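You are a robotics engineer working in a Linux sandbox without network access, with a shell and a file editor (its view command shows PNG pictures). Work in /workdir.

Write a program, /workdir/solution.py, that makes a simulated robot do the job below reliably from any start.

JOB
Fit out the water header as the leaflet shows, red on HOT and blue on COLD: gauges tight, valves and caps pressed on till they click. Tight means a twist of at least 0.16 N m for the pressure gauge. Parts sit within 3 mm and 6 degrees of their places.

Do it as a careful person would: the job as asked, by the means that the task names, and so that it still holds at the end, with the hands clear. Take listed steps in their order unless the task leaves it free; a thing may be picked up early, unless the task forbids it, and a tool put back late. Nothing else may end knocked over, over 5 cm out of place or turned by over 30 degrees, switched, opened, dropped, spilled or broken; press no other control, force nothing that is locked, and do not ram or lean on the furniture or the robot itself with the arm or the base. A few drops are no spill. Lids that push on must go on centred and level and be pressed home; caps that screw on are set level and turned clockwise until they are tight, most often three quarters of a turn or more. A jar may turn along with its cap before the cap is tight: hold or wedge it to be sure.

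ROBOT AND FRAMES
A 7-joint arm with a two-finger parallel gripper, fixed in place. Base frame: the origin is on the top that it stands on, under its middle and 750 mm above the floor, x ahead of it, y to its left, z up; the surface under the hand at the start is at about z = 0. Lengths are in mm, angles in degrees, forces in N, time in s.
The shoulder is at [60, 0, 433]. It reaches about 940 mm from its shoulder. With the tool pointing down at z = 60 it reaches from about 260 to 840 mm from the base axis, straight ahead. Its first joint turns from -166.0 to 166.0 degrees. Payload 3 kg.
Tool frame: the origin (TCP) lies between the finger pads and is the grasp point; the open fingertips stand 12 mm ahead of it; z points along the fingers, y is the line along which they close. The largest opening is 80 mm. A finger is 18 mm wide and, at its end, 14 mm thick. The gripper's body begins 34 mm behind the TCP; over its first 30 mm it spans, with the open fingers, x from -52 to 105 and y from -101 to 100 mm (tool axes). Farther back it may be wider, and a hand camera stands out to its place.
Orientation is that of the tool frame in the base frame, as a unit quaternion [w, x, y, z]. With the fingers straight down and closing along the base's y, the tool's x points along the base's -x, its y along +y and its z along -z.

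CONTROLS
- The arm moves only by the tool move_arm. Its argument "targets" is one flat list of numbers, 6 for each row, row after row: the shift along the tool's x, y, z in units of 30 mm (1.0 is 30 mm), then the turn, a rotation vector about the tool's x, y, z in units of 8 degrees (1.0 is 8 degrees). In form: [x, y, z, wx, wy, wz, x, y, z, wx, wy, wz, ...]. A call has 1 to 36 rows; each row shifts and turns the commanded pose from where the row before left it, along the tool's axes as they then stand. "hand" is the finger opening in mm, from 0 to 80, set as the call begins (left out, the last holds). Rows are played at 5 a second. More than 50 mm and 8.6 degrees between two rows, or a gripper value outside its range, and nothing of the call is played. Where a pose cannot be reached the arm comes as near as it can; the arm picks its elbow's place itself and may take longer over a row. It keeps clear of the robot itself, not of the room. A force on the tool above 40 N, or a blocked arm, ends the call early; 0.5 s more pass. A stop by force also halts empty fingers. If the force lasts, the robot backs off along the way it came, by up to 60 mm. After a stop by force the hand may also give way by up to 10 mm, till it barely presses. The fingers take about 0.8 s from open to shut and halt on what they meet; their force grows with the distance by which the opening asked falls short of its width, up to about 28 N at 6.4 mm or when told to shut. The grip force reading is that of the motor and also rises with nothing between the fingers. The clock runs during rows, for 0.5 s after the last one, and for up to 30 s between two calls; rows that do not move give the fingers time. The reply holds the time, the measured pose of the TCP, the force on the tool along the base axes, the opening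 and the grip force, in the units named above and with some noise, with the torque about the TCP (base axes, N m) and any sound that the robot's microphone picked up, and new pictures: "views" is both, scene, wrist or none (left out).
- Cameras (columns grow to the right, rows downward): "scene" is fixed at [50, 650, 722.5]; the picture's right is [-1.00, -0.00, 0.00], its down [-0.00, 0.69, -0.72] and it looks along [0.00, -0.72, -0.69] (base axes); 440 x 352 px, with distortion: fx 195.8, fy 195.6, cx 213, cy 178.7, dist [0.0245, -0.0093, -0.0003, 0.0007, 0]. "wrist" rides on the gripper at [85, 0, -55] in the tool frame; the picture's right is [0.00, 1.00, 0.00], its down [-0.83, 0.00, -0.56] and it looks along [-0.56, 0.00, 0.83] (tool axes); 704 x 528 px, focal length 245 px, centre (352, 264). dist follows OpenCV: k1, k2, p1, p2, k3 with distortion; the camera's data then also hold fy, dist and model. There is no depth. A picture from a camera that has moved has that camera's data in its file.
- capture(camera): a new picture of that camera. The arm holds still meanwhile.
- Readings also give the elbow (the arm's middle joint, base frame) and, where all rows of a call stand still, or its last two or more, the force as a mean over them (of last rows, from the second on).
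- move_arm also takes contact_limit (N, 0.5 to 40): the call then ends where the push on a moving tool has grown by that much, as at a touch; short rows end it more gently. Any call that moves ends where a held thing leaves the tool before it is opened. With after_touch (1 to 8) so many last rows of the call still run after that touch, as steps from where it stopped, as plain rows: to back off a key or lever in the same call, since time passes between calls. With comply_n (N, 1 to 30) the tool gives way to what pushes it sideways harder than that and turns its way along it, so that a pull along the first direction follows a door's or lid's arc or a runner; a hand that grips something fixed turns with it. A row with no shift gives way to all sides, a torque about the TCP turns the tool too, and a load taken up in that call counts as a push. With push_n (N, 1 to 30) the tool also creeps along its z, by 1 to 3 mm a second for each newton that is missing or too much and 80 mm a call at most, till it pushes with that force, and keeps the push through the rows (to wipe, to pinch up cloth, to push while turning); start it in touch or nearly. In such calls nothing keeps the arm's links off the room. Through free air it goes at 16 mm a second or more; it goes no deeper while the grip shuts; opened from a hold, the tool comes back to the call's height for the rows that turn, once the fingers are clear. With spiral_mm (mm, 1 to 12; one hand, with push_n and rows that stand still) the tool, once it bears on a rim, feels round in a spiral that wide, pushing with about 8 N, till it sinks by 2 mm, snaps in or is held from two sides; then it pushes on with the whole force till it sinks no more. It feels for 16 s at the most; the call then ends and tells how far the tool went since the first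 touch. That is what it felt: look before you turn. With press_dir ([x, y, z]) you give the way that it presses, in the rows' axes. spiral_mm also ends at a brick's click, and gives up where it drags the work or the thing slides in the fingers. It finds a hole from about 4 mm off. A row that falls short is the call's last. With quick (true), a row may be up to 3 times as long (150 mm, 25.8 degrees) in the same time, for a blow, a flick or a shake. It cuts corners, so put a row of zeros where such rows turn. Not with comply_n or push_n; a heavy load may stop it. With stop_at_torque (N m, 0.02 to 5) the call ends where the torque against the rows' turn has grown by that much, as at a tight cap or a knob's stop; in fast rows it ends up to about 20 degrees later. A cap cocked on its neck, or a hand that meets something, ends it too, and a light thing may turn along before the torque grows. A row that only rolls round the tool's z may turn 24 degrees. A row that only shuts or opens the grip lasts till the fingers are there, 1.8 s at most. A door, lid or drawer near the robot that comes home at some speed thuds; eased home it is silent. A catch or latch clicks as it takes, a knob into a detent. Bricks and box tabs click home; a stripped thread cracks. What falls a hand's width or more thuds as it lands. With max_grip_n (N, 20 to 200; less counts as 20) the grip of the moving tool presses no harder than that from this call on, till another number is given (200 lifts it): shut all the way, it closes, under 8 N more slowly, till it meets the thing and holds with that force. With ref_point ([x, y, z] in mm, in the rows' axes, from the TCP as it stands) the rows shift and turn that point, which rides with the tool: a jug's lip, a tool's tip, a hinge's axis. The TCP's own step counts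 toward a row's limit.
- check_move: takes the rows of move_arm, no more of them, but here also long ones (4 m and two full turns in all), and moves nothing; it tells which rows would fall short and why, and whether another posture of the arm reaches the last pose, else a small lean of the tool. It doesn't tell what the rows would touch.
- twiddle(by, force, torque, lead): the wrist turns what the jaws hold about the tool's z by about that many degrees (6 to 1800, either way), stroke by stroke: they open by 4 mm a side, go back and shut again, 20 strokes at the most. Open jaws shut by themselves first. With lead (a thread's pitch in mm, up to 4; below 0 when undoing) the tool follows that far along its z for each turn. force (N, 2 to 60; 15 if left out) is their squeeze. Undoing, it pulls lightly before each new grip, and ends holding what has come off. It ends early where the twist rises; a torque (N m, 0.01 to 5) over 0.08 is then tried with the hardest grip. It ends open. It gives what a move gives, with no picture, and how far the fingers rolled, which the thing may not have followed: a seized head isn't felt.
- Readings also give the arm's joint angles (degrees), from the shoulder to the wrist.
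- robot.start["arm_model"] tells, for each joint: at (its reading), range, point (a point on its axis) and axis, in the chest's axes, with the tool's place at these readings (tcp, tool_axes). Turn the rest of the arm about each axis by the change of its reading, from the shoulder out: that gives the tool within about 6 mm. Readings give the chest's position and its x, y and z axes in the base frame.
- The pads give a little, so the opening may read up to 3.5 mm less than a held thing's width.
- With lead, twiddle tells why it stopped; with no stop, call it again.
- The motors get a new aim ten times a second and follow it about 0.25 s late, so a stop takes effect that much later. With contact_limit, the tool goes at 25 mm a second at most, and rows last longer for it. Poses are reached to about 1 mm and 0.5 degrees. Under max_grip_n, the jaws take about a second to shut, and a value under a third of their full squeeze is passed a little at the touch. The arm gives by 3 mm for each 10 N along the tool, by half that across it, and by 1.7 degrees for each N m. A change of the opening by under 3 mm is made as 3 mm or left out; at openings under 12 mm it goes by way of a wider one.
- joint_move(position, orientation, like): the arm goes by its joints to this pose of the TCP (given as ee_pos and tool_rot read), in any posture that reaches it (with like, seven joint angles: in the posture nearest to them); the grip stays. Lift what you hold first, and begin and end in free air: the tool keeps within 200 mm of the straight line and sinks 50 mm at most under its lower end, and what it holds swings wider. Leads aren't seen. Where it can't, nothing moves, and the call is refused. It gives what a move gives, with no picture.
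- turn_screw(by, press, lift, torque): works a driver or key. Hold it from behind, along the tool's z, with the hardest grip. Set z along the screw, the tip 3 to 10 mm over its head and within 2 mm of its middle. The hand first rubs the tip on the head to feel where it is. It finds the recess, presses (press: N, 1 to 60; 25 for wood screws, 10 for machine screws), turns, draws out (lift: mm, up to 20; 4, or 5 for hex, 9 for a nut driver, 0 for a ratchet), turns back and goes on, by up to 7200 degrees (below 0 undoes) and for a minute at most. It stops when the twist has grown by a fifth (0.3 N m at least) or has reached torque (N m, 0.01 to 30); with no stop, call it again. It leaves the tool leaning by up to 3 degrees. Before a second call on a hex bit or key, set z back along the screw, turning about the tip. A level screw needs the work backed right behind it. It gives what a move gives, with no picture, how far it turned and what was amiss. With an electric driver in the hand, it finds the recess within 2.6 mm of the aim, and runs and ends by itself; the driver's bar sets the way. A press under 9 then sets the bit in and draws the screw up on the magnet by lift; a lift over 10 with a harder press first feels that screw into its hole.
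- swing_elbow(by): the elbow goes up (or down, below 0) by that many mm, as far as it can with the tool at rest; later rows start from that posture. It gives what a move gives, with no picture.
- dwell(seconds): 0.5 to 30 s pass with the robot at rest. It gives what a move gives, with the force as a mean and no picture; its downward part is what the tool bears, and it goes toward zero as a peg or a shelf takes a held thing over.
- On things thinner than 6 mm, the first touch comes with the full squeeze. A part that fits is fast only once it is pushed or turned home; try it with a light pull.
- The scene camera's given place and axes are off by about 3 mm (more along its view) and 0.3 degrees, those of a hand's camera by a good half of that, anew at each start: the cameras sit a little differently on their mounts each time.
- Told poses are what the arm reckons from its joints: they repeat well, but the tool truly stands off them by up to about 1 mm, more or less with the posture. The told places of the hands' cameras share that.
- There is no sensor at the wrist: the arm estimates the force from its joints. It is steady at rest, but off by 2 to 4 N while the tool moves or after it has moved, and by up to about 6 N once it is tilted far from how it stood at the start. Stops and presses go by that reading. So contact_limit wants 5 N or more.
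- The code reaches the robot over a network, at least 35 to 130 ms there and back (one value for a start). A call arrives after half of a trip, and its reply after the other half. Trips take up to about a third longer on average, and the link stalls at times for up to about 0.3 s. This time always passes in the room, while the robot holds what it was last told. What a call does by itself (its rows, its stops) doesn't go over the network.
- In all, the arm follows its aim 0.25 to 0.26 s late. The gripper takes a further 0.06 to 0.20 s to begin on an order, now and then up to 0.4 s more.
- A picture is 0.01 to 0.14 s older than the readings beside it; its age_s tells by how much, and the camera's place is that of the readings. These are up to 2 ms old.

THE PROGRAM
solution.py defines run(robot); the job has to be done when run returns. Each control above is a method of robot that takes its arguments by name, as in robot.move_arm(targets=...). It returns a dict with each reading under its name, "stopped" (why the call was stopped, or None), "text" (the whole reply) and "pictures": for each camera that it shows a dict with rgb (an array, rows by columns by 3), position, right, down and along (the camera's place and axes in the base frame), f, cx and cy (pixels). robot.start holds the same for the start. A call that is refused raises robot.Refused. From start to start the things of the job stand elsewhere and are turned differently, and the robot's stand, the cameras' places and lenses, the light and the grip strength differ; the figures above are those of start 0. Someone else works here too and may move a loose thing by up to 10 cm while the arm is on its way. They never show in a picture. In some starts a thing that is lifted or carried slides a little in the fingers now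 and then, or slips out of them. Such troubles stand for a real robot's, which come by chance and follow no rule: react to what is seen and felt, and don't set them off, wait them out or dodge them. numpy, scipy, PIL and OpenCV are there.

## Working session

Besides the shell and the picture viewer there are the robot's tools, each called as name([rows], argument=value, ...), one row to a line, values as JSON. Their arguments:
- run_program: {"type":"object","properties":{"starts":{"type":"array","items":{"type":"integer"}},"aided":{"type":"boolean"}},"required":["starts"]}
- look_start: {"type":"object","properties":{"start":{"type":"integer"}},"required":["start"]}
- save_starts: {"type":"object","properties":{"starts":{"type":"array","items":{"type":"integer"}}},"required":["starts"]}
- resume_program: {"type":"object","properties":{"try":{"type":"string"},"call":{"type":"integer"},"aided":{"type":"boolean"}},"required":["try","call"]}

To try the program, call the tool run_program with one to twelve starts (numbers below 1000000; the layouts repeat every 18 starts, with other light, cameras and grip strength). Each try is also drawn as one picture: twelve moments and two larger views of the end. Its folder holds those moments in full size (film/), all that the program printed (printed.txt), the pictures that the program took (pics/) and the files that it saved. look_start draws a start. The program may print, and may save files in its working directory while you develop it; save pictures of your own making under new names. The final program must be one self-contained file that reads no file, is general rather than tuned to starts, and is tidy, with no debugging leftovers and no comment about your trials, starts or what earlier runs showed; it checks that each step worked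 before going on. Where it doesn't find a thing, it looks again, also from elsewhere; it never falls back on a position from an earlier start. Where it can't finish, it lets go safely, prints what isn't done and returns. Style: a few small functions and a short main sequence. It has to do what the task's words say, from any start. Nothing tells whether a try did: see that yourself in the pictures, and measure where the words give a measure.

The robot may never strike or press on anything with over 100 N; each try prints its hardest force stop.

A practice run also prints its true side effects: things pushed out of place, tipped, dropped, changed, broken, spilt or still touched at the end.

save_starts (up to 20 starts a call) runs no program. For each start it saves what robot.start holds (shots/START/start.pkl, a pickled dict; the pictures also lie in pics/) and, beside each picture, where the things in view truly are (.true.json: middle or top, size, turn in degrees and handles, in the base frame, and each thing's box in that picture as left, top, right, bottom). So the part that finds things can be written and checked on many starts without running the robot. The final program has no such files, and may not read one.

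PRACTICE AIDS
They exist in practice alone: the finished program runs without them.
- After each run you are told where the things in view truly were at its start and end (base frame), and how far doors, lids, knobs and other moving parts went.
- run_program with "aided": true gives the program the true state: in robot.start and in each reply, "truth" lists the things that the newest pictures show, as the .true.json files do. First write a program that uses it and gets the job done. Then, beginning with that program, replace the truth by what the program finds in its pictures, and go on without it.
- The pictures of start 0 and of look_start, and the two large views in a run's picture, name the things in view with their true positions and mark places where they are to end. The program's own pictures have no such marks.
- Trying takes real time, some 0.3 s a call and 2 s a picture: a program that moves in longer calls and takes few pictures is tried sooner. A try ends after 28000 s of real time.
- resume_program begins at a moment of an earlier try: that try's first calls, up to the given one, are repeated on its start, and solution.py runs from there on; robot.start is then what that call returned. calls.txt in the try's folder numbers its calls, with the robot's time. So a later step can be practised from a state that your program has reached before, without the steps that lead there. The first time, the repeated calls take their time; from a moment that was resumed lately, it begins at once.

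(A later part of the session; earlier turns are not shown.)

```bash
cd /workdir; cat src/d_vision.py
```

```text
# ---------------------------------------------------------------- seeing

CAMERA_IN_TOOL = pose((85, 0, -55)) @ pose(turn=-Y * 34.22) @ pose(turn=Z * 90)
PAD_Z = 3.7


def ramp(value, zero, one):
    return np.clip((value - zero) / (one - zero), 0, 1)


def grey_of(pictures):
    """The colour that grey things have in these pictures."""
    colours = np.vstack([p["rgb"][::6, ::6].reshape(-1, 3) for p in pictures]) + 0.5
    colours = colours[(colours.min(1) > 0.65 * colours.max(1)) & (abs(colours.max(1) - 140) < 105)]
    return np.median(colours / colours.mean(1, keepdims=True), 0)


def paint_maps(rgb):
    """How much each pixel looks like each paint, from 0 to 1."""
    hue, sat, val = cv2.split(cv2.cvtColor(cv2.GaussianBlur(rgb, (0, 0), 0.7), cv2.COLOR_RGB2HSV))
    hue = (hue + 60) % 360 - 60
    lit = ramp(val, 0.04, 0.10)
    around = cv2.resize(cv2.medianBlur((val[::4, ::4] * 255).astype(np.uint8), 41), val.shape[::-1]) / 255

    def band(low, high, soft):
        return ramp(hue, low - soft, low + soft) * ramp(hue, high + soft, high - soft) * lit

    red = band(-25, 11, 3) * ramp(sat, 0.22, 0.5)
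    blue = band(200, 245, 10) * ramp(sat, 0.18, 0.42)
    brass = np.maximum(band(31, 65, 3) * ramp(sat, 0.42, 0.58), band(44, 68, 3) * ramp(sat, 0.15, 0.25) * ramp(val, 0.6, 0.8))
    copper = band(11, 28, 3) * ramp(sat, 0.4, 0.52)
    wood = band(24, 44, 3) * ramp(sat, 0.11, 0.19) * ramp(sat, 0.62, 0.5)
    black = ramp(val / (around + 0.01), 0.8, 0.5) * np.maximum(ramp(sat, 0.4, 0.25), ramp(val, 0.16, 0.1))
    white = ramp(val / (around + 0.01), 0.9, 1.25) * ramp(sat, 0.2, 0.1)
    return np.float32([red, blue, brass, copper, wood, black, white])


def finger_pieces(gap):
    """The pads and the fingers, in the tool frame."""
    def level(side, x, y0, y1, z):
        y0, y1 = sorted((side * (gap / 2 + y0), side * (gap / 2 + y1)))
        return np.array([[-x, y0, z], [x, y0, z], [x, y1, z], [-x, y1, z]], float)

    pieces = []
    for side in (-1, 1):
        pieces += [Piece(BLACK, level(side, 9, 0, 8, -5), level(side, 9, 0, 8, 12)),
                   Piece(WHITE, level(side, 9, 8, 14, -5), level(side, 9, 8, 14, 12)),
                   Piece(WHITE, level(side, 10.5, 16, 26.5, -25), level(side, 9, 7, 15, -5)),
                   Piece(WHITE, level(side, 10.5, 9, 26.5, -36), level(side, 10.5, 9, 26.5, -25))]
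    return pieces


class View:
    """One picture of the hand's camera; mount is that camera's offset from its told place."""

    def __init__(self, picture, gap, grey, mount=np.eye(4)):
        self.rgb = np.minimum(picture["rgb"] / (255 * grey), 1).astype(np.float32)
        self.focal, self.centre = picture["f"], np.array([picture["cx"], picture["cy"]]) - 0.5
        self.told = pose(picture["position"])
        self.told[:3, :3] = Rotation.from_matrix(
            np.c_[picture["right"], picture["down"], picture["along"]]).as_matrix()
        self.tool, self.gap = self.told @ inverse(CAMERA_IN_TOOL), gap
        self.paints = paint_maps(self.rgb)
        self.set_mount(mount)

    def set_mount(self, mount):
        """clear is where the hand does not hide the room; open is what no known thing explains."""
        self.camera = self.told @ mount
        hand = np.zeros(self.rgb.shape[:2], np.uint8)
        for piece in finger_pieces(self.gap) + [block(WHITE, (-24, 24), (-101, 101), (-64, -34))]:
            cv2.fillConvexPoly(hand, self.hull(piece, self.tool), 1, shift=3)
        hand[[0, -1]] = hand[:, [0, -1]] = 1
        self.clear = 1 - cv2.dilate(hand, np.ones((5, 5))).astype(np.float32)
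        self.open = self.clear.copy()

    def hide(self, shape, T):
        """Take out the pixels of a thing that stands in front of what is sought."""
        mask = np.zeros(self.rgb.shape[:2], np.uint8)
        for piece in shape.pieces:
            cv2.fillConvexPoly(mask, self.hull(piece, T), 1, shift=3)
        free = 1 - cv2.dilate(mask, np.ones((9, 9)))
        self.clear, self.open = self.clear * free, self.open * free

    def colourless(self):
        """This view with all that is red or blue closed, since it may stand in front of what is sought."""
        view = copy.copy(self)
        view.open = self.open * (cv2.dilate(self.paints[RED] + self.paints[BLUE], np.ones((3, 3))) < 0.3)
        return view

    def hull(self, piece, T):
        """The piece's outline in eighths of a pixel."""
        corners = np.clip(self.project(apply(T, piece.corners)), -3000, 3000)
        return cv2.convexHull(np.round(8 * corners).astype(np.int32))[:, 0]

    def window(self, hulls):
        corners = np.vstack(hulls) // 8
        low, high = (np.clip(c, 0, self.rgb.shape[1::-1]) for c in (corners.min(0) - 7, corners.max(0) + 8))
        return low.astype(np.int32), np.s_[low[1]:high[1], low[0]:high[0]]

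    def explain(self, shape, T):
        """Close the pixels that show this thing."""
        for piece in shape.pieces:
            hull = self.hull(piece, T)
            low, window = self.window([hull])
            mask = np.zeros(self.open[window].shape, np.uint8)
            if mask.size:
                cv2.fillConvexPoly(mask, hull - 8 * low, 1, shift=3)
                mask = cv2.dilate(mask, np.ones((5, 5))) & (self.paints[piece.paint][window] > 0.3)
                self.open[window] *= 1 - cv2.dilate(mask, np.ones((3, 3)))

    def cover(self, kind, T):
        """Pixels that show the thing's paints, open pixels that should, all of its pixels, and spill."""
        eye = apply(inverse(T), self.camera[:3, 3])
        pieces = sorted(kind.shape.pieces, key=lambda p: -np.linalg.norm(p.middle - eye))
        hulls = [self.hull(piece, T) for piece in pieces]
        low, window = self.window(hulls)
        free = self.open[window]
        if not free.size or apply(inverse(self.camera) @ T, kind.corners)[:, 2].min() < 10:
            return np.zeros(4)
        label = np.zeros(free.shape, np.uint8)
        for piece, hull in zip(pieces, hulls):
            cv2.fillConvexPoly(label, hull - 8 * low, piece.paint + 1, shift=3)
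        paints, inside = self.paints[(slice(None),) + window], np.minimum(label, 1)
        shown = sum((paints[p] * free)[label == p + 1].sum() for p in {piece.paint for piece in pieces})
        rim = cv2.dilate(inside, np.ones((9, 9))) - cv2.dilate(inside, np.ones((3, 3)))
        due, whole = (free * inside).sum(), cv2.contourArea(cv2.convexHull(np.vstack(hulls))) / 64
        return np.array([shown, due, whole, due * (paints[kind.paint] * free * rim).sum() / (rim.sum() + 1)])

    def project(self, points):
        p = apply(inverse(self.camera), points)
        return self.centre + self.focal * p[..., :2] / np.maximum(p[..., 2:], 1.0)

    def on_level(self, pixels, z):
        """Where the rays through pixels come down to a height."""
        pixels = (np.asarray(pixels, float) - self.centre) / self.focal
        rays = pixels @ self.camera[:3, :2].T + self.camera[:3, 2]
        return self.camera[:3, 3] + rays * (z - self.camera[2, 3]) / np.minimum(rays[..., 2:], -1e-3)


def sample(image, pixels):
    """The image's values at pixels (rows by columns by 2); zero outside."""
    return cv2.remap(image, np.clip(pixels, -9, 9999).astype(np.float32), None, cv2.INTER_LINEAR)


def sample_paints(view, paints, pixels):
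    out = np.zeros(pixels.shape[:2], np.float32)
    for paint in set(paints) - {NOTHING}:
        out[paints == paint] = sample(view.paints[paint], pixels[paints == paint])
    return out


def find_borders(view, shape, T, reach):
    """Seek the shape's borders within reach pixels of where pose T puts them."""
    points, out, inner, outer = shape.outline(apply(inverse(T), view.camera[:3, 3]), view.focal)
    pixels = view.project(apply(T, points))
    seen = sample(view.clear, pixels[None])[0] > 0.99
    points, out, inner, outer, pixels = (a[seen] for a in (points, out, inner, outer, pixels))
    if not len(points):
        return points, pixels, pixels, np.zeros(0)
    normal = unit(view.project(apply(T, points + 0.1 * out)) - pixels)
    along = np.cross(out, points - apply(inverse(T), view.camera[:3, 3]))
    along = unit(view.project(apply(T, points + 0.1 * unit(along))) - pixels)
    normal = unit(normal - along * (normal * along).sum(1, keepdims=True))
    steps = np.arange(-2 * reach - 6, 2 * reach + 7) / 2
    line = pixels[:, None] + normal[:, None] * steps[None, :, None]
    colour = sum(sample(view.rgb, line + along[:, None] * k) for k in (-1, 0, 1)) / 3
    change = np.zeros(line.shape[:2])
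    change[:, 1:-1] = np.linalg.norm(colour[:, 2:] - colour[:, :-2], axis=2)
    own, other = sample_paints(view, inner, line), sample_paints(view, outer, line)
    likely = np.roll(own, 4, 1) * (1 - np.roll(own, -4, 1))
    likely *= np.where(outer[:, None] == NOTHING, 1, 0.3 + 0.7 * np.roll(other, -4, 1))
    score = change * likely * np.exp(-0.5 * (steps / reach) ** 2) * (abs(steps) <= reach)
    rows, best = np.arange(len(points))[:, None], score.argmax(1)[:, None]
    near = np.clip(best + np.arange(-2, 3), 0, len(steps) - 1)
    near = np.clip(near[rows, change[rows, near].argmax(1)[:, None]] + np.arange(-3, 4), 0, len(steps) - 1)
    peak = np.maximum(change[rows, near] - 0.5 * change[rows, near].max(1, keepdims=True), 0) + 1e-9
    found = pixels + normal * ((peak * steps[near]).sum(1) / peak.sum(1))[:, None]
    return points, found, normal, ramp(score.max(1), 0.008, 0.04)


def nudged(T, frame, step):
    """T after a shift and a turn (six numbers) in the axes and about the origin of frame."""
    return frame @ pose(step[:3], step[3:]) @ inverse(frame) @ T


def misfit(view, borders, T):
    """Pixels by which the shape at T misses the borders found, weighted."""
    points, found, normal, weight = borders
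    return np.sqrt(weight) * ((view.project(apply(T, points)) - found) * normal).sum(1)


def adjust(views, shape, placed, slack, reaches):
    """The step, of about slack at most, with which placed(view, step) lays the shape on its borders."""
    step, slack = np.zeros(len(slack)), np.array(slack, float)
    for reach in reaches:
        borders = [find_borders(view, shape, placed(view, step * slack), reach) for view in views]

        def misses(s):
            return np.concatenate([misfit(v, b, placed(v, s * slack)) for v, b in zip(views, borders)])

        for _ in range(3):
            miss = misses(step)
            slope = np.array([misses(step + 1e-3 * e) - miss for e in np.eye(len(step))]) / 1e-3
            trusted = slope / (1 + (4 * miss / reach) ** 2)
            step -= np.linalg.solve(trusted @ slope.T + np.eye(len(step)), trusted @ miss + step)
    return step * slack


def fit(views, shape, guess, frame, slack, reaches=(8, 4, 2, 2)):
    """The pose near guess that the views show; slack is given in frame's axes."""
    return nudged(guess, frame, adjust(views, shape, lambda _, s: nudged(guess, frame, s), slack, reaches))


def calibrate(views, header):
    """The header's pose and the camera's mount, from views in which the camera sits as told."""
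    def level(s):
        return header @ pose((s[0], s[1], 0), Z * s[2])

    def placed(view, s):
        return view.camera @ inverse(view.told @ pose(s[3:6], s[6:])) @ level(s)

    step = adjust(views, HEADER, placed, (5, 5, 1, 1, 1, 1.5, 0.1, 0.1, 0.1), (8, 5, 3, 2, 2))
    return level(step), pose(step[3:6], step[6:])


def match(views, shape, poses):
    """A quick test of many poses: the open pixels that show the shape's paints, and those that should."""
    dots, poses = shape.dots, np.array(poses)
    points = (poses[:, :3, :3] @ dots[:, :3].T + poses[:, :3, 3:]).transpose(2, 0, 1)
    normals = (poses[:, :3, :3] @ dots[:, 3:6].T).transpose(2, 0, 1)
    shown, due = np.zeros(len(poses)), np.zeros(len(poses))
    for view in views:
        back = view.camera[:3, 3] - points
        depth = np.maximum(-back @ view.camera[:3, 2], 1)
        pixels = view.project(points)
        area = dots[0, 6] * np.maximum(np.einsum("ijk,ijk->ij", normals, back), 0) * view.focal ** 2 / depth ** 3
        area *= sample(view.open, pixels) * (depth > 20)
        shown += (area * sample_paints(view, dots[:, 7].astype(int), pixels)).sum(0)
        due += area.sum(0)
    return shown, due


def spots(view, paint, z, least):
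    """Middles, at height z, of the patches of a paint that cover at least so many square mm."""
    mask = (view.paints[paint] * view.clear > 0.5).astype(np.uint8)
    _, _, stats, middles = cv2.connectedComponentsWithStats(cv2.morphologyEx(mask, cv2.MORPH_OPEN, np.ones((2, 2))))
    places = view.on_level(middles[1:], z)
    depth = (places - view.camera[:3, 3]) @ view.camera[:3, 2]
    area = stats[1:, cv2.CC_STAT_AREA] * (depth / view.focal) ** 2
    return places[(area > least) & (area < 12000) & (np.linalg.norm(places, axis=1) < 1000)]


def level_frame(T):
    return pose(T[:3, 3])


def find_header(views):
    """The header's pose from a red and a blue clamp side by side, or None."""
    guesses = []
    for view in views:
        for red, blue in itertools.product(spots(view, RED, 48, 250), spots(view, BLUE, 48, 250)):
            if 60 < np.linalg.norm(red - blue) < 110:
                across = pose((red + blue) / 2 * [1, 1, 0], Z * (heading(red - blue) - 90))
                guesses += [across @ pose(turn=Z * turn) @ pose(-X * x)
                            for x in (117.5, -37.5) for turn in (-8, -4, 0, 4, 8)]
    if not guesses:
        return None
    shown, due = match(views, HEADER, guesses)
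    best = guesses[np.argmax(shown - 0.4 * due)]
    best = fit(views, HEADER, best, level_frame(best), (20, 20, 1, 0.01, 0.01, 5), (10, 6, 3, 2))
    shown, due = match(views, HEADER, [best])
    return pose(best[:3, 3] * [1, 1, 0], Z * heading(best[:, 0])) if shown[0] > 0.4 * due[0] > 0 else None


def find_leaflet(views, header):
    """The pose of the leaflet's foot, from the step in brightness along its lower edge."""
    strip = np.dstack(np.meshgrid(np.arange(-130, 131, 6.0), np.arange(-45, 45.0), 0))
    best, found = 0.3, header @ pose((LEAFLET_X, 105, 0))
    for turn in np.arange(-9, 9.1, 0.5):
        T, steps = header @ pose((LEAFLET_X, 140, 0), Z * turn), np.zeros(len(strip))
        for view in views:
            pixels = view.project(apply(T, strip))
            if sample(view.clear, pixels).min() > 0.9:
                light = np.log(sample(view.rgb, pixels).mean(2) + 0.02)
                steps += np.percentile(cv2.filter2D(light, -1, np.sign(np.arange(-5, 6))[:, None] / 5), 30, axis=1)
        if steps.max() > best:
            best, found = steps.max(), T @ pose(Y * (strip[steps.argmax(), 0, 1] - 7.5))
    return found
```

```bash
cd /workdir; cat src/e_scene.py src/f_arm.py
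```

```text
# ---------------------------------------------------------------- where the things are

class Thing:
    def __init__(self, kind, T):
        self.kind, self.pose = kind, T

    @property
    def centre(self):
        return apply(self.pose, self.kind.middle)

    @property
    def tilt(self):
        return angle_between(self.pose[:3, 2], Z)

    @property
    def on_end(self):
        return abs(self.tilt - 90) > 80

    @property
    def points(self):
        return apply(self.pose, self.kind.shape.points)


def resting(kind, turned, at):
    """The pose, turned as given, with the middle over a point and the lowest corner at its height."""
    T = shifted(turned, at - apply(turned, kind.middle))
    return shifted(T, Z * (at[2] - apply(T, kind.corners)[:, 2].min()))


def best_views(views, thing, count=3):
    """The views that show most of the thing."""
    sizes = np.array([view.cover(thing.kind, thing.pose)[1] for view in views])
    return [views[i] for i in np.argsort(-sizes)[:count] if sizes[i] > max(30, 0.1 * sizes.max())]


def judge(views, thing):
    """The share of the thing's open pixels that bear it out, their number, and the share in sight."""
    covers = np.array([view.cover(thing.kind, thing.pose) for view in views]).reshape(-1, 4)
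    shown, due, _, spill = covers.sum(0)
    return (shown - 0.5 * spill) / (due + 1), due, max(covers[:, 1] / (covers[:, 2] + 30), default=0)


def gone(views, thing):
    """Whether views from above, with all known things explained, show something else in the thing's place."""
    _, due, in_sight = judge([v for v in views if angle_between(v.camera[:3, 3] - thing.centre, Z) < 62], thing)
    return in_sight > 0.6 and due > 100


def find_lever(views, kind, T):
    """A valve's pose, rolled about its axis to where its lever shows."""
    def score(rolled):
        return sum(view.cover(kind, rolled)[:2] @ (1, -0.5) for view in views)

    return max((T @ pose(turn=Z * roll) for roll in range(0, 360, 12)), key=score)


def settle(views, thing, reaches=(8, 4, 2), rise=0.1):
    """Fit a thing's pose to the views; one that stands may be about rise higher or lower."""
    kind = thing.kind
    frame = pose(thing.centre, Z * heading(thing.pose[:, 2]))
    loose = len(views) > 1
    slack = (4, 4, rise, rise, rise, 8) if thing.on_end else (4, 4, 0.3 + loose, 10, 0.5 + 2 * loose, 6)
    T = thing.pose
    if kind in VALVES.values():
        T = find_lever(views, kind, fit(views, kind.shape, T, frame, slack, reaches[:1]))
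    return Thing(kind, fit(views, kind.shape, T, frame, slack, reaches))


class Scene:
    """The header, the parts fitted to it and the loose things on the bench."""

    def __init__(self, header, leaflet):
        self.header, self.fitted, self.loose, self.held = header, [], [], None
        self.furniture = np.vstack([apply(leaflet, LEAFLET.points), apply(header, BACK_SIGN.points), ROBOT_STAND.points])
        grid = np.dstack(np.meshgrid(np.arange(*BENCH_X, 4.0), np.arange(*BENCH_Y, 4.0), 0))
        self.floor = BOARD.corners[:, 2].max() * (abs(grid - BOARD.middle) < np.ptp(BOARD.corners, axis=0) / 2)[..., :2].all(2)
        self.grid = apply(header, grid) + Z * self.floor[..., None]
        self.bench = ~ROBOT_STAND.contains((self.grid + 80 * Z).reshape(-1, 3)).reshape(self.floor.shape)

    def obstacles(self, without=None):
        things = [thing.points for thing in self.fitted + self.loose if thing is not without]
        return np.vstack([self.furniture, apply(self.header, HEADER.points)] + things)

    def missing(self, kind):
        return KIT[kind] - sum(thing.kind is kind for thing in self.fitted + self.loose + [self.held] if thing)

    def seeds(self, views, paint, height, size):
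        """Points of the bench over which the views show a paint at that height."""
        points, votes, weights = self.grid + Z * height, 0, 1e-3
        for view in views:
            pixels = view.project(points)
            weight = sample(view.open, pixels) * (300 / np.linalg.norm(points - view.camera[:3, 3], axis=2)) ** 4
            votes, weights = votes + weight * sample(view.paints[paint], pixels), weights + weight
        votes = cv2.blur(votes / weights, (size, size)) * self.bench
        order = np.argsort(-votes, axis=None)[:min(600, (votes > 0.4).sum())]
        return self.grid.reshape(-1, 3)[order]

    def guesses(self, views, kind, tilt, roll):
        """Likely things of one kind in one stance, no two of them at the same place."""
        headings = range(0, 360, 15) if tilt % 180 else range(0, 180, 10) if kind is RACK else (0,)
        turns = [resting(kind, pose(turn=Z * a) @ pose(turn=Y * tilt) @ pose(turn=Z * roll), 0 * Z) for a in headings]
        height = apply(turns[0], kind.middle)[2] if kind not in (GAUGE, RACK) else kind.length
        paint = BLACK if kind is GAUGE and tilt else kind.paint
        seeds = self.seeds(views, paint, height, 9 if kind in (GAUGE, RACK) else 3)
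        poses = np.repeat([turns], len(seeds), axis=0)
        poses[..., :3, 3] += seeds[:, None]
        poses, found = poses.reshape(-1, 4, 4), []
        if len(poses):
            shown, due = match(views, kind.shape, poses)
            centres, score = poses[:, :3] @ np.r_[kind.middle, 1], (shown - 0.45 * due) * (due > 40)
            while score.max() > 0 and len(found) < 2 * self.missing(kind) + 1:
                found.append(Thing(kind, poses[score.argmax()]))
                score[np.linalg.norm(centres - found[-1].centre, axis=1) < max(20, kind.width)] = 0
        return found

    def admit(self, views, things, least):
        """Enter the things that the views bear out, the best first, each pixel for one of them only."""
        def merit(thing):
            share, due, _ = judge(views, thing)
            return (share - 0.3) * due

        for thing in sorted(things, key=merit, reverse=True):
            share, _, in_sight = judge(views, thing)
            clash = any(other.kind.shape.contains(apply(inverse(other.pose), thing.points)).mean() > 0.3
                        for other in self.loose + self.fitted)
            if share > least and in_sight > 0.3 and not clash and self.missing(thing.kind) > 0:
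                self.loose.append(thing)
                for view in views:
                    view.explain(thing.kind.shape, thing.pose)

    def seek(self, views, kind, usual):
        """Seek things of a kind: as they are laid out, or else in any stance."""
        if kind is RACK:
            views = [view.colourless() for view in views]
        if usual and kind in STUBS.values():
            found = [Thing(kind, rack.pose @ pose(hole)) for rack in self.loose if rack.kind is RACK for hole in HOLES]
        else:
            stances = kind.stances[:1 + (kind in VALVES.values())] if usual else kind.stances
            found = [settle(best_views(views, thing), thing) for stance in stances
                     for thing in self.guesses(views, kind, *stance)]
        self.admit(views, found, 0.65 if usual else 0.6)

    def explain(self, views):
        for view in views:
            view.explain(HEADER, self.header)
            view.explain(ROBOT_STAND, np.eye(4))
            for thing in self.fitted + self.loose:
                view.explain(thing.kind.shape, thing.pose)

    def update(self, views):
        """Forget the things that are no longer where they were, and seek those that are missing."""
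        self.explain(views)
        self.loose = [thing for thing in self.loose if not gone(views, thing)]
        for usual, kind in itertools.product((True, False), KIT):
            if self.missing(kind) > 0:
                self.seek(views, kind, usual)
                self.explain(views if kind is RACK else [])

    def recheck(self, view, thing):
        """Update the scene from a close view; returns the thing as it is now, if it is still about there."""
        self.loose.remove(thing)
        self.explain([view])
        self.admit([view], [settle([view], thing, (12, 6, 3, 2), 0.4)], 0.6)
        self.update([view])
        return next((t for t in self.loose if t.kind is thing.kind and np.linalg.norm(t.centre - thing.centre) < 8
                     and angle_between(t.pose[:3, 2], thing.pose[:3, 2]) < 12), None)


# ---------------------------------------------------------------- the arm

class Trouble(Exception):
    """A step did not go as it should."""


class Short(Trouble):
    """The arm did not get as far as it was told."""


class Chain:
    """The arm's kinematics, for many postures at once."""

    def __init__(self, start):
        model, chest = start["arm_model"], pose(start["chest position"])
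        chest[:3, :3] = np.transpose(start["chest axes"])
        self.zero, (self.low, self.high) = np.array(model["at"]), np.transpose(model["range"])
        self.points, self.axes = apply(chest, model["point"]), unit(model["axis"] @ chest[:3, :3].T)
        self.tool = pose(model["tcp"])
        self.tool[:3, :3] = Rotation.from_matrix(np.transpose(model["tool_axes"])).as_matrix()
        self.tool, self.shoulder = chest @ self.tool, self.points[0] * [1, 1, 0]

    def forward(self, joints):
        """The tool's poses, and the joints' points and axes."""
        T, points, axes = np.tile(np.eye(4), (len(joints), 1, 1)), [], []
        for point, axis, angles in zip(self.points, self.axes, np.radians(joints - self.zero).T):
            points.append(T[:, :3, :3] @ point + T[:, :3, 3])
            axes.append(T[:, :3, :3] @ axis)
            link = np.tile(np.eye(4), (len(joints), 1, 1))
            link[:, :3, :3] = Rotation.from_rotvec(angles[:, None] * axis).as_matrix()
            link[:, :3, 3] = point - link[:, :3, :3] @ point
            T = T @ link
        return T @ self.tool, np.stack(points, 1), np.stack(axes, 1)

    def solve(self, goals, like=None):
        """Postures for tool poses, and the degrees that each has to spare (below 0: out of reach)."""
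        goals = np.array(goals)
        bearings = heading((goals[:, :3, 3] - 200 * goals[:, :3, 2] - self.shoulder).T)
        joints = np.tile([0, 20, 0, 120, 0, 40, 0.0] if like is None else like, (len(goals), 1))
        if like is None:
            joints[:, 0], joints[:, 6] = bearings, wrapped(bearings - heading(-goals[:, :3, 0].T))
        for turn in range(30):
            tools, points, axes = self.forward(joints)
            swing = Rotation.from_matrix(goals[:, :3, :3] @ tools[:, :3, :3].transpose(0, 2, 1)).as_rotvec()
            miss = np.c_[(goals - tools)[:, :3, 3] / 300, swing]
            J = np.dstack([np.cross(axes, tools[:, None, :3, 3] - points) / 300, axes]).transpose(0, 2, 1)
            drift = -np.radians(joints) * [0, 0, 0.5, 0, 0.05, 0, 0] * (turn < 24)
            rest = miss - (J @ drift[..., None])[..., 0]
            step = drift + (J.transpose(0, 2, 1) @ np.linalg.solve(
                J @ J.transpose(0, 2, 1) + 1e-3 * np.eye(6), rest[..., None]))[..., 0]
            joints += np.degrees(step / np.maximum(1, 2 * abs(step).max(1, keepdims=True)))
        joints[:, 6] = wrapped(joints[:, 6] + 45) - 45
        spare = np.minimum(joints - self.low, self.high - joints)
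        spare[:, 3] = np.minimum(spare[:, 3], joints[:, 3] - STRAIGHT_ELBOW)
        return joints, np.where(np.linalg.norm(miss, axis=1) < 0.003, spare.min(1), -99)


STRAIGHT_ELBOW = 32


class Arm:
    """The robot's controls in terms of poses; aim is the pose that it was last told."""

    def __init__(self, robot):
        self.robot, self.chain, self.readings = robot, Chain(robot.start), dict(robot.start)
        self.aim = self.pose

    @property
    def pose(self):
        T = pose(self.readings["ee_pos"])
        T[:3, :3] = Rotation.from_quat(np.roll(self.readings["tool_rot"], -1)).as_matrix()
        return T

    @property
    def joints(self):
        return np.array(self.readings["joint angles"], float)

    @property
    def gap(self):
        return self.readings["finger_gap"]

    def call(self, control, aim=None, **options):
        reply = getattr(self.robot, control)(**options)
        self.readings.update(reply)
        self.aim = self.aim if aim is None else aim
        if np.linalg.norm((self.aim - self.pose)[:3, 3]) > 2 or np.linalg.norm(turn_between(self.aim, self.pose)) > 1:
            self.aim = self.pose
        return reply

    def follow(self, path, step=45.0, **options):
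        """Move through the poses; returns the last reply, which tells of a stop."""
        path = spaced([self.aim, *path], step)
        path.append(path[-1])
        rows = [np.r_[apply(inverse(A), B[:3, 3]) / 30, turn_between(A, B) / 8] for A, B in zip(path, path[1:])]
        for first in range(0, len(rows), 36):
            last = min(first + 36, len(rows))
            reply = self.call("move_arm", path[last], targets=np.ravel(rows[first:last]).tolist(), **options)
            if reply["stopped"]:
                break
        return reply

    def move(self, *path, **options):
        """A move through free air."""
        stopped = self.follow(path, **options)["stopped"]
        if stopped:
            raise Trouble(f"a move was stopped: {stopped}")
        if np.linalg.norm((path[-1] - self.pose)[:3, 3]) > 5 or np.linalg.norm(turn_between(path[-1], self.pose)) > 3:
            raise Short("a move fell short")

    def reach(self, goal, joints):
        """Go by the joints, to the posture nearest to the given one."""
        quaternion = np.roll(Rotation.from_matrix(goal[:3, :3]).as_quat(), 1)
        try:
            self.call("joint_move", goal, position=goal[:3, 3].tolist(), orientation=quaternion.tolist(), like=joints.tolist())
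        except self.robot.Refused as refusal:
            raise Short(f"a move was refused: {refusal}") from None
        self.move(goal)

    def picture(self):
        return self.call("capture", camera="wrist")["pictures"]["wrist"]

    def grip(self, opening):
        self.call("move_arm", targets=[0.0] * 6, hand=float(opening))
        return self.gap
```

```bash
cd /workdir; cat src/g_plan.py
```

```text
# ---------------------------------------------------------------- planning

NEVER = np.inf


class Field:
    """Distances from some pieces, up to 24 mm, on a grid."""

    def __init__(self, pieces, cell):
        self.corners = np.vstack([piece.corners for piece in pieces])
        self.cell, self.low = cell, self.corners.min(0) - 25
        axes = [np.arange(low, high + 25 + cell, cell, np.float32) for low, high in zip(self.low, self.corners.max(0))]
        x, y, z = np.meshgrid(*axes, indexing="ij", sparse=True)
        self.values = np.float32(24)
        for piece in pieces:
            faces = np.float32(np.c_[piece.normals, piece.offsets])
            outside = functools.reduce(np.maximum, (a * x + b * y + c * z - d for a, b, c, d in faces))
            self.values = np.minimum(self.values, outside)

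    def __call__(self, *coordinates):
        return self.values[tuple(np.clip((c - np.float32(low)) / self.cell + 0.5, 0, size - 1).astype(np.int32)
                                 for c, low, size in zip(coordinates, self.low, self.values.shape))]


FINGER = Field(finger_pieces(0)[4:], 0.7)
BODY = Field([taper(((-25, 25), (-100, 101), -104), ((-19, 19), (-101, 101), -35)),
              taper(((-33, 33), (-35, 35), -106), ((-20, 20), (-35, 35), -35)),
              block(BLACK, (-52, -20), (-16, 16), (-82, -45)),
              taper(((-14, 14), (-14, 14), -25), ((-14, 14), (-14, 14), 1), CAMERA_IN_TOOL),
              taper(((20, 40), (-6, 6), -96), ((72, 92), (-6, 6), -68)),
              drum(WHITE, -170, -106, 46, sides=16),
              block(WHITE, (-33, 33), (-90, 0), (-145, -104)), block(WHITE, (-8, 8), (0, 104), (-120, -60))], 2.0)


def hand_room(tools, gap, points):
    """For each tool pose, how far the fingers and the gripper's body keep from the points."""
    rooms = []
    points = np.float32(np.r_[points, [[0, 0, -999]]].T)
    for T in np.float32(tools):
        x, y, z = T[:3, :3].T @ (points - T[:3, 3:])
        near = (abs(x - 25) < 105) & (abs(y) < 125) & (abs(z + 80) < 116)
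        x, y, z = x[near], y[near], z[near]
        rooms.append((FINGER(x, abs(y) - gap / 2, z).min(initial=24), BODY(x, y, z).min(initial=24)))
    return np.transpose(rooms)


class Planner:
    """Rates the poses of the hand among the things of the scene, but for one that it handles."""

    def __init__(self, chain, scene, without=None):
        self.chain, self.scene, self.points = chain, scene, scene.obstacles(without)
        self.tree = cKDTree(self.points[::2], balanced_tree=False)

    def near(self, tools):
        places = np.asarray(tools)[:, :3, 3]
        return self.points[((self.points > places.min(0) - (200, 200, 90)) & (self.points < places.max(0) + 220)).all(1)]

    def arm_room(self, joints):
        """How far the wrist and the forearm keep from the bench and all on it."""
        tools, points, axes = self.chain.forward(joints)
        wrist, elbow, side, tcp, back = points[:, 5], points[:, 3], axes[:, 5], tools[:, :3, 3], -tools[:, :3, 2]
        balls = ((tcp + back * 180, 52), (tcp + back * 210, 60), (wrist, 65), (wrist + 60 * side, 60),
                 (wrist - 60 * side, 60), (0.7 * wrist + 0.3 * elbow, 105), (0.4 * wrist + 0.6 * elbow, 95))
        return np.min([np.minimum(self.tree.query(centre, distance_upper_bound=150)[0], centre[:, 2]) - radius
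                       for centre, radius in balls], axis=0)

    def costs(self, tools, gap):
        """How tight and how awkward each tool pose is."""
        def tight(room, least, ample):
            return np.where(room < least, NEVER, 6 * ramp(room, ample, least) ** 2)

        fingers, body = hand_room(tools, gap, self.near(tools))
        costs = tight(fingers, 1.2, 9) + tight(body, 3, 18)
        free = costs < NEVER
        if free.any():
            joints, spare = self.chain.solve(np.array(tools)[free])
            costs[free] += tight(self.arm_room(joints), 2, 30) + tight(spare, 1.5, 20) + 3 * ramp(abs(joints[:, 6] + 45), 110, 160)
        return costs

    def route(self, start, joints, goal, gap, load):
        """The lowest clear way across for the hand and the points of its load; also the last posture."""
        for height in range(int(min(start[2, 3], goal[2, 3])), 460, 25):
            ends = [shifted(T, Z * max(0, height - T[2, 3])) for T in (start, goal)]
            (first,), _ = self.chain.solve(ends[:1], joints)
            (last,), (spare,) = self.chain.solve(ends[1:])
            steps = np.linspace(first, last, int(abs(last - first).max() / 2) + 2)
            tools = self.chain.forward(steps)[0]
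            carried = np.vstack([apply(T, load) for T in tools])
            room = min(hand_room(tools, gap, self.near(tools)).min(), self.arm_room(steps).min(),
                       self.tree.query(carried, distance_upper_bound=30)[0].min(), carried[:, 2].min())
            if spare > 0 and room > 16:
                return [ends[0], *thinned(tools), ends[1]], last
        raise Trouble("no clear way for the hand")


def thinned(path):
    """Fewer of the inner poses of a dense path: about one for each row."""
    kept = [path[0]]
    for T, after in zip(path[1:], path[2:]):
        if np.linalg.norm((after - kept[-1])[:3, 3]) > 44 or np.linalg.norm(turn_between(kept[-1], after)) > 7.9:
            kept.append(T)
    return kept[1:]


def headroom(tool, gap):
    """How far the hand may come down before it is too near the bench."""
    finger = FINGER.corners + Y * gap / 2
    return min(apply(tool, np.r_[finger, finger * [1, -1, 1]])[:, 2].min() - 3, apply(tool, BODY.corners)[:, 2].min() - 6)


class Grasp:
    """A way to take a thing: the tool's pose, the opening, and the thing's pose in the hand."""

    def __init__(self, thing, hold, yaw, pitch, roll=0, aside=0, play=18):
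        self.thing, self.way, kind = thing, (hold, yaw, pitch, roll, aside, play), thing.kind
        endwise = hold not in kind.holds
        self.width = kind.length if endwise else kind.width
        self.opening = min(self.width + play, 79)
        self.tool = hand_pose(apply(thing.pose, Z * hold), yaw, pitch, roll) @ pose((aside, 0, -PAD_Z))
        rise = max(-headroom(self.tool, self.opening), 0 if thing.on_end else 2.5)
        self.tool = shifted(self.tool, Z * rise)
        self.held = inverse(self.tool) @ thing.pose
        self.lean = angle_between(self.held[:3, 2], -Z)
        x, y, z = apply(self.held, kind.shape.points).T
        in_the_way = (abs(x) < 9.5) & (abs(y) > self.width / 2 + 2) & (z < 12.5)
        self.cost = abs(pitch) / 15 + abs(roll) / 6 + abs(aside) / 2 + (18 - play) / 5
        self.cost += 3 if endwise else 0.3 * kind.holds.index(hold)
        if rise > 7 or z.min() < -30 or in_the_way.any():
            self.cost = NEVER


def grasps(planner, thing, cramped=False):
    """The ways in which the hand can take a thing, the easiest first."""
    kind, along, pitches = thing.kind, heading(thing.pose[:, 2]), range(-45, 46, 15)
    asides, plays = ((-2.5, 0, 2.5), [10]) if cramped else ([0], [18])
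    if thing.on_end:
        yaws = heading(thing.pose[:, 0]) + np.arange(0, 360, 7.5 if cramped else 15)
        ways = itertools.product(kind.holds[:1] if thing.tilt < 90 else kind.holds, yaws, pitches, [0], asides, plays)
    else:
        rolls = (-16, -8, 0, 8, 16) if cramped else [0]
        ways = list(itertools.product(kind.holds, (along, along + 180), pitches, rolls, asides, plays))
        if kind in (CAP, *VALVES.values()):
            ways += itertools.product([kind.length / 2], (along - 90, along + 90), pitches, [0], asides, plays)
    found = [Grasp(thing, *way) for way in ways]
    for opening in {grasp.opening for grasp in found}:
        alike = [grasp for grasp in found if grasp.opening == opening and grasp.cost < NEVER]
        for grasp, cost in zip(alike, planner.costs([grasp.tool for grasp in alike], opening) if alike else ()):
            grasp.cost += cost
    if not cramped and min(grasp.cost for grasp in found) > 4:
        found += grasps(planner, thing, True)
    return sorted((grasp for grasp in found if grasp.cost < NEVER), key=lambda grasp: grasp.cost)


def seating(planner, kind, held, seat, opening):
    """The cost and the pose of the tool that best brings a part, held so, to its seat."""
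    spins = [0] if kind in VALVES.values() else range(0, 360, 15)
    tools = [seat @ pose(turn=Z * spin) @ inverse(held) for spin in spins]
    costs = planner.costs(tools, opening) + [angle_between(-T[:3, 0], planner.scene.header[:3, 1]) / 60 for T in tools]
    return costs.min(), tools[costs.argmin()]


def lowered(tool, kind, held, spot):
    """The tool, turned as it is, where the held thing touches the bench at a spot."""
    return resting(kind, tool @ held, spot) @ inverse(held)


def letting_go(grasp):
    """The cost and the pitch at which to set a thing down: upright if that can be, else lying."""
    kind, (_, _, taken, roll, _, _), options = grasp.thing.kind, grasp.way, [(NEVER, 0)]
    for pitch in range(-45, 46, 15):
        tool = lowered(hand_pose(0 * Z, 0, pitch, roll), kind, grasp.held, 0 * Z)
        tilt = Thing(kind, tool @ grasp.held).tilt
        if headroom(tool, grasp.opening) > -1.5:
            if tilt < kind.sway:
                options.append((tilt / 5, pitch))
            elif abs(tilt - 90) < 20 and (pitch == taken or grasp.thing.tilt > 110):
                options.append((5 + abs(tilt - 90) / 5, pitch))
    return min(options)


def free_spots(planner, near):
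    """Places on the bench with room around them and in easy reach, the best first."""
    grid = np.dstack(np.meshgrid(np.arange(BENCH_X[0] + 70, BENCH_X[1] - 70, 20), np.arange(BENCH_Y[0] + 70, -90, 20), 0))
    spots = apply(planner.scene.header, grid.reshape(-1, 3))
    room = cKDTree(planner.points[::3, :2]).query(spots[:, :2])[0]
    reach = np.linalg.norm(spots - planner.chain.shoulder, axis=1)
    costs = 6 * ramp(room, 130, 45) + (abs(reach - 480) / 130) ** 2 + np.linalg.norm(spots - near, axis=1) / 400
    costs[room < 45] = NEVER
    while costs.min() < NEVER:
        yield costs.min(), spots[costs.argmin()]
        costs[np.linalg.norm(spots - spots[costs.argmin()], axis=1) < 60] = NEVER


def landing(planner, grasp):
    """The tool pose at which to set a thing down so that it is easy to take again."""
    kind, pitch, options = grasp.thing.kind, letting_go(grasp)[1], [(NEVER, None)]
    for cost, spot in free_spots(planner, grasp.thing.centre):
        if cost > min(option[0] for option in options):
            break
        tools = [lowered(hand_pose(spot, yaw, pitch, grasp.way[3]), kind, grasp.held, spot) for yaw in range(0, 360, 15)]
        things = [Thing(kind, tool @ grasp.held) for tool in tools]
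        again = [hand_pose(apply(t.pose, Z * kind.holds[0]), *((heading(-t.pose[:, 0]), 0) if t.tilt < 45 else
                                                               (heading(t.pose[:, 2]), -45))) for t in things]
        turns = [np.linalg.norm(turn_between(grasp.tool, tool)) / 200 for tool in tools]
        options += zip(cost + planner.costs(tools, grasp.opening) + planner.costs(again, grasp.opening) + turns, tools)
    cost, tool = min(options, key=lambda option: option[0])
    if cost == NEVER:
        raise Trouble(f"no room to set the {kind.name} down")
    return tool
```

```bash
cd /workdir; cat src/h_job.py; cat dev/dbg.py dev/exp3.py dev/resume.py
```

```text
# ---------------------------------------------------------------- the work

class Fitter:
    """Looks, fetches and fits. While it holds a part, grasp tells how."""

    def __init__(self, robot):
        self.arm, self.scene, self.grasp, self.failed = Arm(robot), None, None, []
        self.grey, self.mount = grey_of([robot.start["pictures"]["wrist"]]), np.eye(4)

    def planner(self, without=None):
        return Planner(self.arm.chain, self.scene, without)

    def look(self):
        return View(self.arm.picture(), self.arm.gap, self.grey, self.mount)

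    def travel(self, goal, opening=None):
        """Up, across and down to a pose in free air."""
        arm, options = self.arm, {} if opening is None else {"hand": float(opening)}
        load = apply(self.grasp.held, self.scene.held.kind.shape.dots[::3, :3]) if self.grasp else [0 * Z]
        path, joints = self.planner().route(arm.aim, arm.joints, goal, max(arm.gap, opening or 0), load)
        try:
            arm.move(path[0], path[0], *path, **options)
        except Short:
            arm.move(shifted(arm.aim, Z * max(0, 300 - arm.aim[2, 3])))
            arm.reach(shifted(goal, Z * max(0, 300 - goal[2, 3])), joints)
        if arm.aim[2, 3] > goal[2, 3] + 1:
            arm.move(goal)

    # ------------------------------------------------------------ finding things

    def sweep(self, radius, bearings):
        """Pictures from high above, in an arc around the robot."""
        arm, pictures = self.arm, []
        for bearing in bearings:
            now = heading(arm.aim[:3, 3] - arm.chain.shoulder)
            arc = np.linspace(now, bearing, int(abs(bearing - now) / 10) + 2)
            arm.move(*(hand_pose(arm.chain.shoulder + towards(a) * radius + Z * 400, a, -15) for a in arc), hand=80.0)
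            pictures.append(arm.picture())
        return pictures

    def survey(self):
        """Find the header, measure the camera's mount on it, and find the parts."""
        bearings = np.linspace(-75, 112.5, 6)
        self.arm.move(shifted(self.arm.aim, Z * (420 - self.arm.aim[2, 3])))
        for radius, order in ((450, bearings), (560, bearings[::-1] - 18), (380, bearings + 18)):
            pictures = self.sweep(radius, order)
            self.grey = grey_of(pictures)
            views = [View(picture, 80, self.grey) for picture in pictures]
            header = find_header(views)
            if header is not None:
                break
        else:
            raise Trouble("the header was not found")
        self.scene = Scene(header, find_leaflet(views, header))
        for yaw in (180, 90, 0):
            self.travel(header @ hand_pose((50, 0, 170), yaw))
            views.append(self.look())
        header, self.mount = calibrate(views, header)
        for view in views:
            view.set_mount(self.mount)
        self.scene = Scene(header, find_leaflet(views, header))
        views += [self.look_down(apply(header, (x, -60, 0)), heading(header[:, 1])) for x in (380, -290)]
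        self.scene.update(views)
        self.search(lambda: not any(map(self.scene.missing, KIT)), self.arm.chain.shoulder, rounds=1)

    def look_down(self, spot, yaw):
        """A view of the bench around a spot, as nearly towards yaw as the arm allows."""
        outward = spot - self.arm.chain.shoulder
        spot = self.arm.chain.shoulder + unit(outward) * np.clip(np.linalg.norm(outward), 300, 680)
        turns = np.arange(-180, 180, 30)
        tools = [hand_pose(spot + Z * 270, yaw + turn, -10) for turn in turns]
        self.travel(tools[np.argmin(self.planner().costs(tools, 80) + abs(turns) / 30)], 80)
        return self.look()

    def search(self, content, near, rounds=3):
        """Look over the bench, from near a point outward and then from other sides, until content."""
        spots = apply(self.scene.header, [(x, y, 0) for x in range(-400, 600, 225) for y in (0, -190, -400)])
        spots = spots[np.linalg.norm(spots - self.arm.chain.shoulder, axis=1) < 900]
        for turn in (90, 210, 330)[:rounds]:
            for spot in sorted(spots, key=lambda spot: np.linalg.norm(spot - near)):
                if content():
                    return
                self.scene.update([self.look_down(spot, heading(self.scene.header[:, 0]) + turn)])

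    def find(self, kind):
        def found():
            return [thing for thing in self.scene.loose if thing.kind is kind]

        self.search(found, self.arm.aim[:3, 3])
        if not found():
            raise Trouble(f"no {kind.name} was found")
        return found()

    # ------------------------------------------------------------ taking and setting down

    def options(self, thing, seat=None):
        """Ways to take a thing, as (cost, grasp, whether it can go straight to the seat)."""
        planner, found = self.planner(thing), []
        for grasp in grasps(planner, thing):
            cost = grasp.cost + 4 * sum(np.linalg.norm(grasp.tool[:3] - T[:3] * 1.0) < 0 for T in self.failed)
            if found and cost > min(option[0] for option in found):
                break
            if seat is not None and grasp.lean < 3 and grasp.way[0] == thing.kind.holds[0]:
                found.append((cost + seating(planner, thing.kind, grasp.held, seat, grasp.opening)[0], grasp, True))
            found.append((cost + 5 + letting_go(grasp)[0], grasp, False))
        return [option for option in found if option[0] < NEVER]

    def take(self, grasp):
        """Look again from close by and take the thing; False if it is no longer there."""
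        arm, (hold, yaw, *way) = self.arm, grasp.way
        self.travel(shifted(grasp.tool, Z * 65), grasp.opening)
        thing = self.scene.recheck(self.look(), grasp.thing)
        if thing is None:
            return False
        if not thing.on_end:
            yaw += heading(thing.pose[:, 2]) - heading(grasp.thing.pose[:, 2])
        grasp = Grasp(thing, hold, yaw, *way)
        if self.planner(thing).costs([grasp.tool], grasp.opening)[0] == NEVER:
            return False
        arm.move(shifted(grasp.tool, Z * 55))
        arm.follow([grasp.tool], step=5, contact_limit=8)
        if np.linalg.norm((arm.pose - grasp.tool)[:3, 3]) > 3 or not -3.5 < arm.grip(0) - grasp.width < 2.5:
            self.failed.append(grasp.tool)
            arm.grip(grasp.opening)
            raise Trouble(f"the fingers did not get hold of the {thing.kind.name}")
        grasp.held = shifted(grasp.held, (inverse(arm.pose) @ grasp.tool)[:3, 3] * [1, 0, 1])
        self.scene.loose.remove(thing)
        self.grasp, self.scene.held = grasp, thing
        arm.move(shifted(arm.aim, Z * 30), step=10)
        return True

    def look_at_held(self):
        """A view, from which the part's pose in the fingers is brought up to date."""
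        view, shape = self.look(), self.scene.held.kind.shape
        before = self.grasp.held  #DBG
        seen = fit([view], shape, view.tool @ self.grasp.held, view.tool @ pose(Z * PAD_Z), (1, 0.3, 0.5, 0.3, 1, 3), (10, 5, 3, 2))
        self.grasp.held = inverse(view.tool) @ seen
        print("   held", before[:3, 3], "->", self.grasp.held[:3, 3], turn_between(before, self.grasp.held), judge([view], Thing(self.scene.held.kind, seen)))  #DBG
        view.hide(shape, seen)
        return view

    def let_go(self):
        self.arm.grip(self.grasp.opening)
        self.grasp = self.scene.held = None
        self.arm.move(shifted(self.arm.aim, Z * 45), step=15)

    def set_down(self):
        """Set the held part down in a free place, upright where that can be."""
        arm, kind, tool = self.arm, self.scene.held.kind, landing(self.planner(), self.grasp)
        self.travel(shifted(tool, Z * 20))
        arm.follow([shifted(tool, -Z * 4)], step=3, contact_limit=5)
        thing = Thing(kind, arm.pose @ self.grasp.held)
        turned = pose(turn=Z * heading(thing.pose[:, 0])) if thing.tilt < 45 else thing.pose
        self.scene.loose.append(Thing(kind, resting(kind, turned, thing.centre * [1, 1, 0])))
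        self.let_go()

    def fetch(self, kind, seat):
        """Get a part into the hand, upright and held so that it can go on its seat."""
        for _ in range(12):
            options = [option for thing in self.find(kind) for option in self.options(thing, seat)]
            if not options:
                raise Trouble(f"no {kind.name} can be reached")
            _, grasp, ready = min(options, key=lambda option: option[0])
            print("take", kind.name, grasp.thing.centre, round(grasp.thing.tilt), grasp.way, round(grasp.cost, 1), ready)  #DBG
            if self.take(grasp):
                if ready:
                    return
                self.set_down()
        raise Trouble(f"no {kind.name} could be brought upright into the hand")

    # ------------------------------------------------------------ fitting

    def aim_at(self, kind, seat, mouth):
        """Bring the held part's foot over the mouth of its seat; returns the tool's pose at the seat."""
        arm, rise = self.arm, Z * (mouth - seat[2, 3] + 8)
        cost, tool = seating(self.planner(), kind, self.grasp.held, seat, self.grasp.opening)
        spin = inverse(seat) @ tool @ self.grasp.held
        self.travel(shifted(tool, rise + Z * 15))
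        arm.move(shifted(tool, rise))
        view = self.look_at_held()
        header = self.scene.header
        seen = fit([view], HEADER, header, level_frame(seat), (1, 1, 1, 0.01, 0.01, 0.03), (4, 2, 2))
        print("   site", (seen @ inverse(header) @ seat - seat)[:3, 3])  #DBG
        foot = (seen @ inverse(header) @ seat)[:3, 3]
        tool = shifted(tool, foot - (tool @ self.grasp.held)[:3, 3])
        arm.move(shifted(tool, rise - Z * 3))
        return tool

    def press(self, kind, seat, mouth):
        arm, tool = self.arm, self.aim_at(kind, seat, mouth)
        print("   SEAT", tool.tolist())  #DBG
        arm.follow([tool], step=2, contact_limit=6)
        reply = arm.call("move_arm", targets=[0.0] * 12, push_n=30, spiral_mm=4)
        print(reply["text"])  #DBG
        print("   foot at", (arm.pose @ self.grasp.held)[2, 3])  #DBG
        self.look()
        self.scene.fitted.append(Thing(kind, seat))
        self.let_go()
        self.look()


np.set_printoptions(precision=2,suppress=True,linewidth=220,legacy='1.25')
import pickle,time
KNOWN={'time_s','ee_pos','tool_rot','wrist_force','wrist_torque','finger_gap','finger_force','joint angles','elbow','chest position','chest axes','stopped','text','pictures','truth',"joints allow a turn about the tool's z of",'mean force'}
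_call=Arm.call; _n=[0]; HINV=[np.eye(4)]
def _dbg_call(s,control,aim=None,**o):
    l=_call(s,control,aim,**o); _n[0]+=1
    if control!='capture':
        print(f' #{_n[0]}',control,{k:v for k,v in o.items() if k not in('targets','position','orientation','like')},'t',l['time_s'],'p',apply(HINV[0],l['ee_pos']).round(1),'F',l['wrist_force'],'gap',l['finger_gap'],'j',np.round(l['joint angles']).astype(int),(l['stopped'] or '')[:90],{k:str(v)[:150] for k,v in l.items() if k not in KNOWN and not k.startswith('stopped in')} or '',flush=True)
    else: print(f' #{_n[0]} picture')
    return l
Arm.call=_dbg_call
_survey=Fitter.survey
def _dbg_survey(s):
    _survey(s); HINV[0]=inverse(s.scene.header)
    print('header',s.scene.header[:2,3],heading(s.scene.header[:,0]),'missing',{k.name:s.scene.missing(k) for k in KIT if s.scene.missing(k)})
    pickle.dump((s.scene.header,s.mount,s.grey,[(t.kind.name,t.pose) for t in s.scene.loose]),open('survey.pkl','wb'))
Fitter.survey=_dbg_survey
def run(robot):
    f=Fitter(robot); f.survey(); H=f.scene.header
    S=steps()
    for i in (2,8,14):
        kind,seat,mouth=S[i]; f.fetch(kind,H@seat); f.press(kind,H@seat,mouth)
START=pickle.load(open('/workdir/shots/1/start.pkl','rb'))
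_C=Chain
class Chain(_C):
    def __init__(s,start): _C.__init__(s,start if 'arm_model' in start else START)
```

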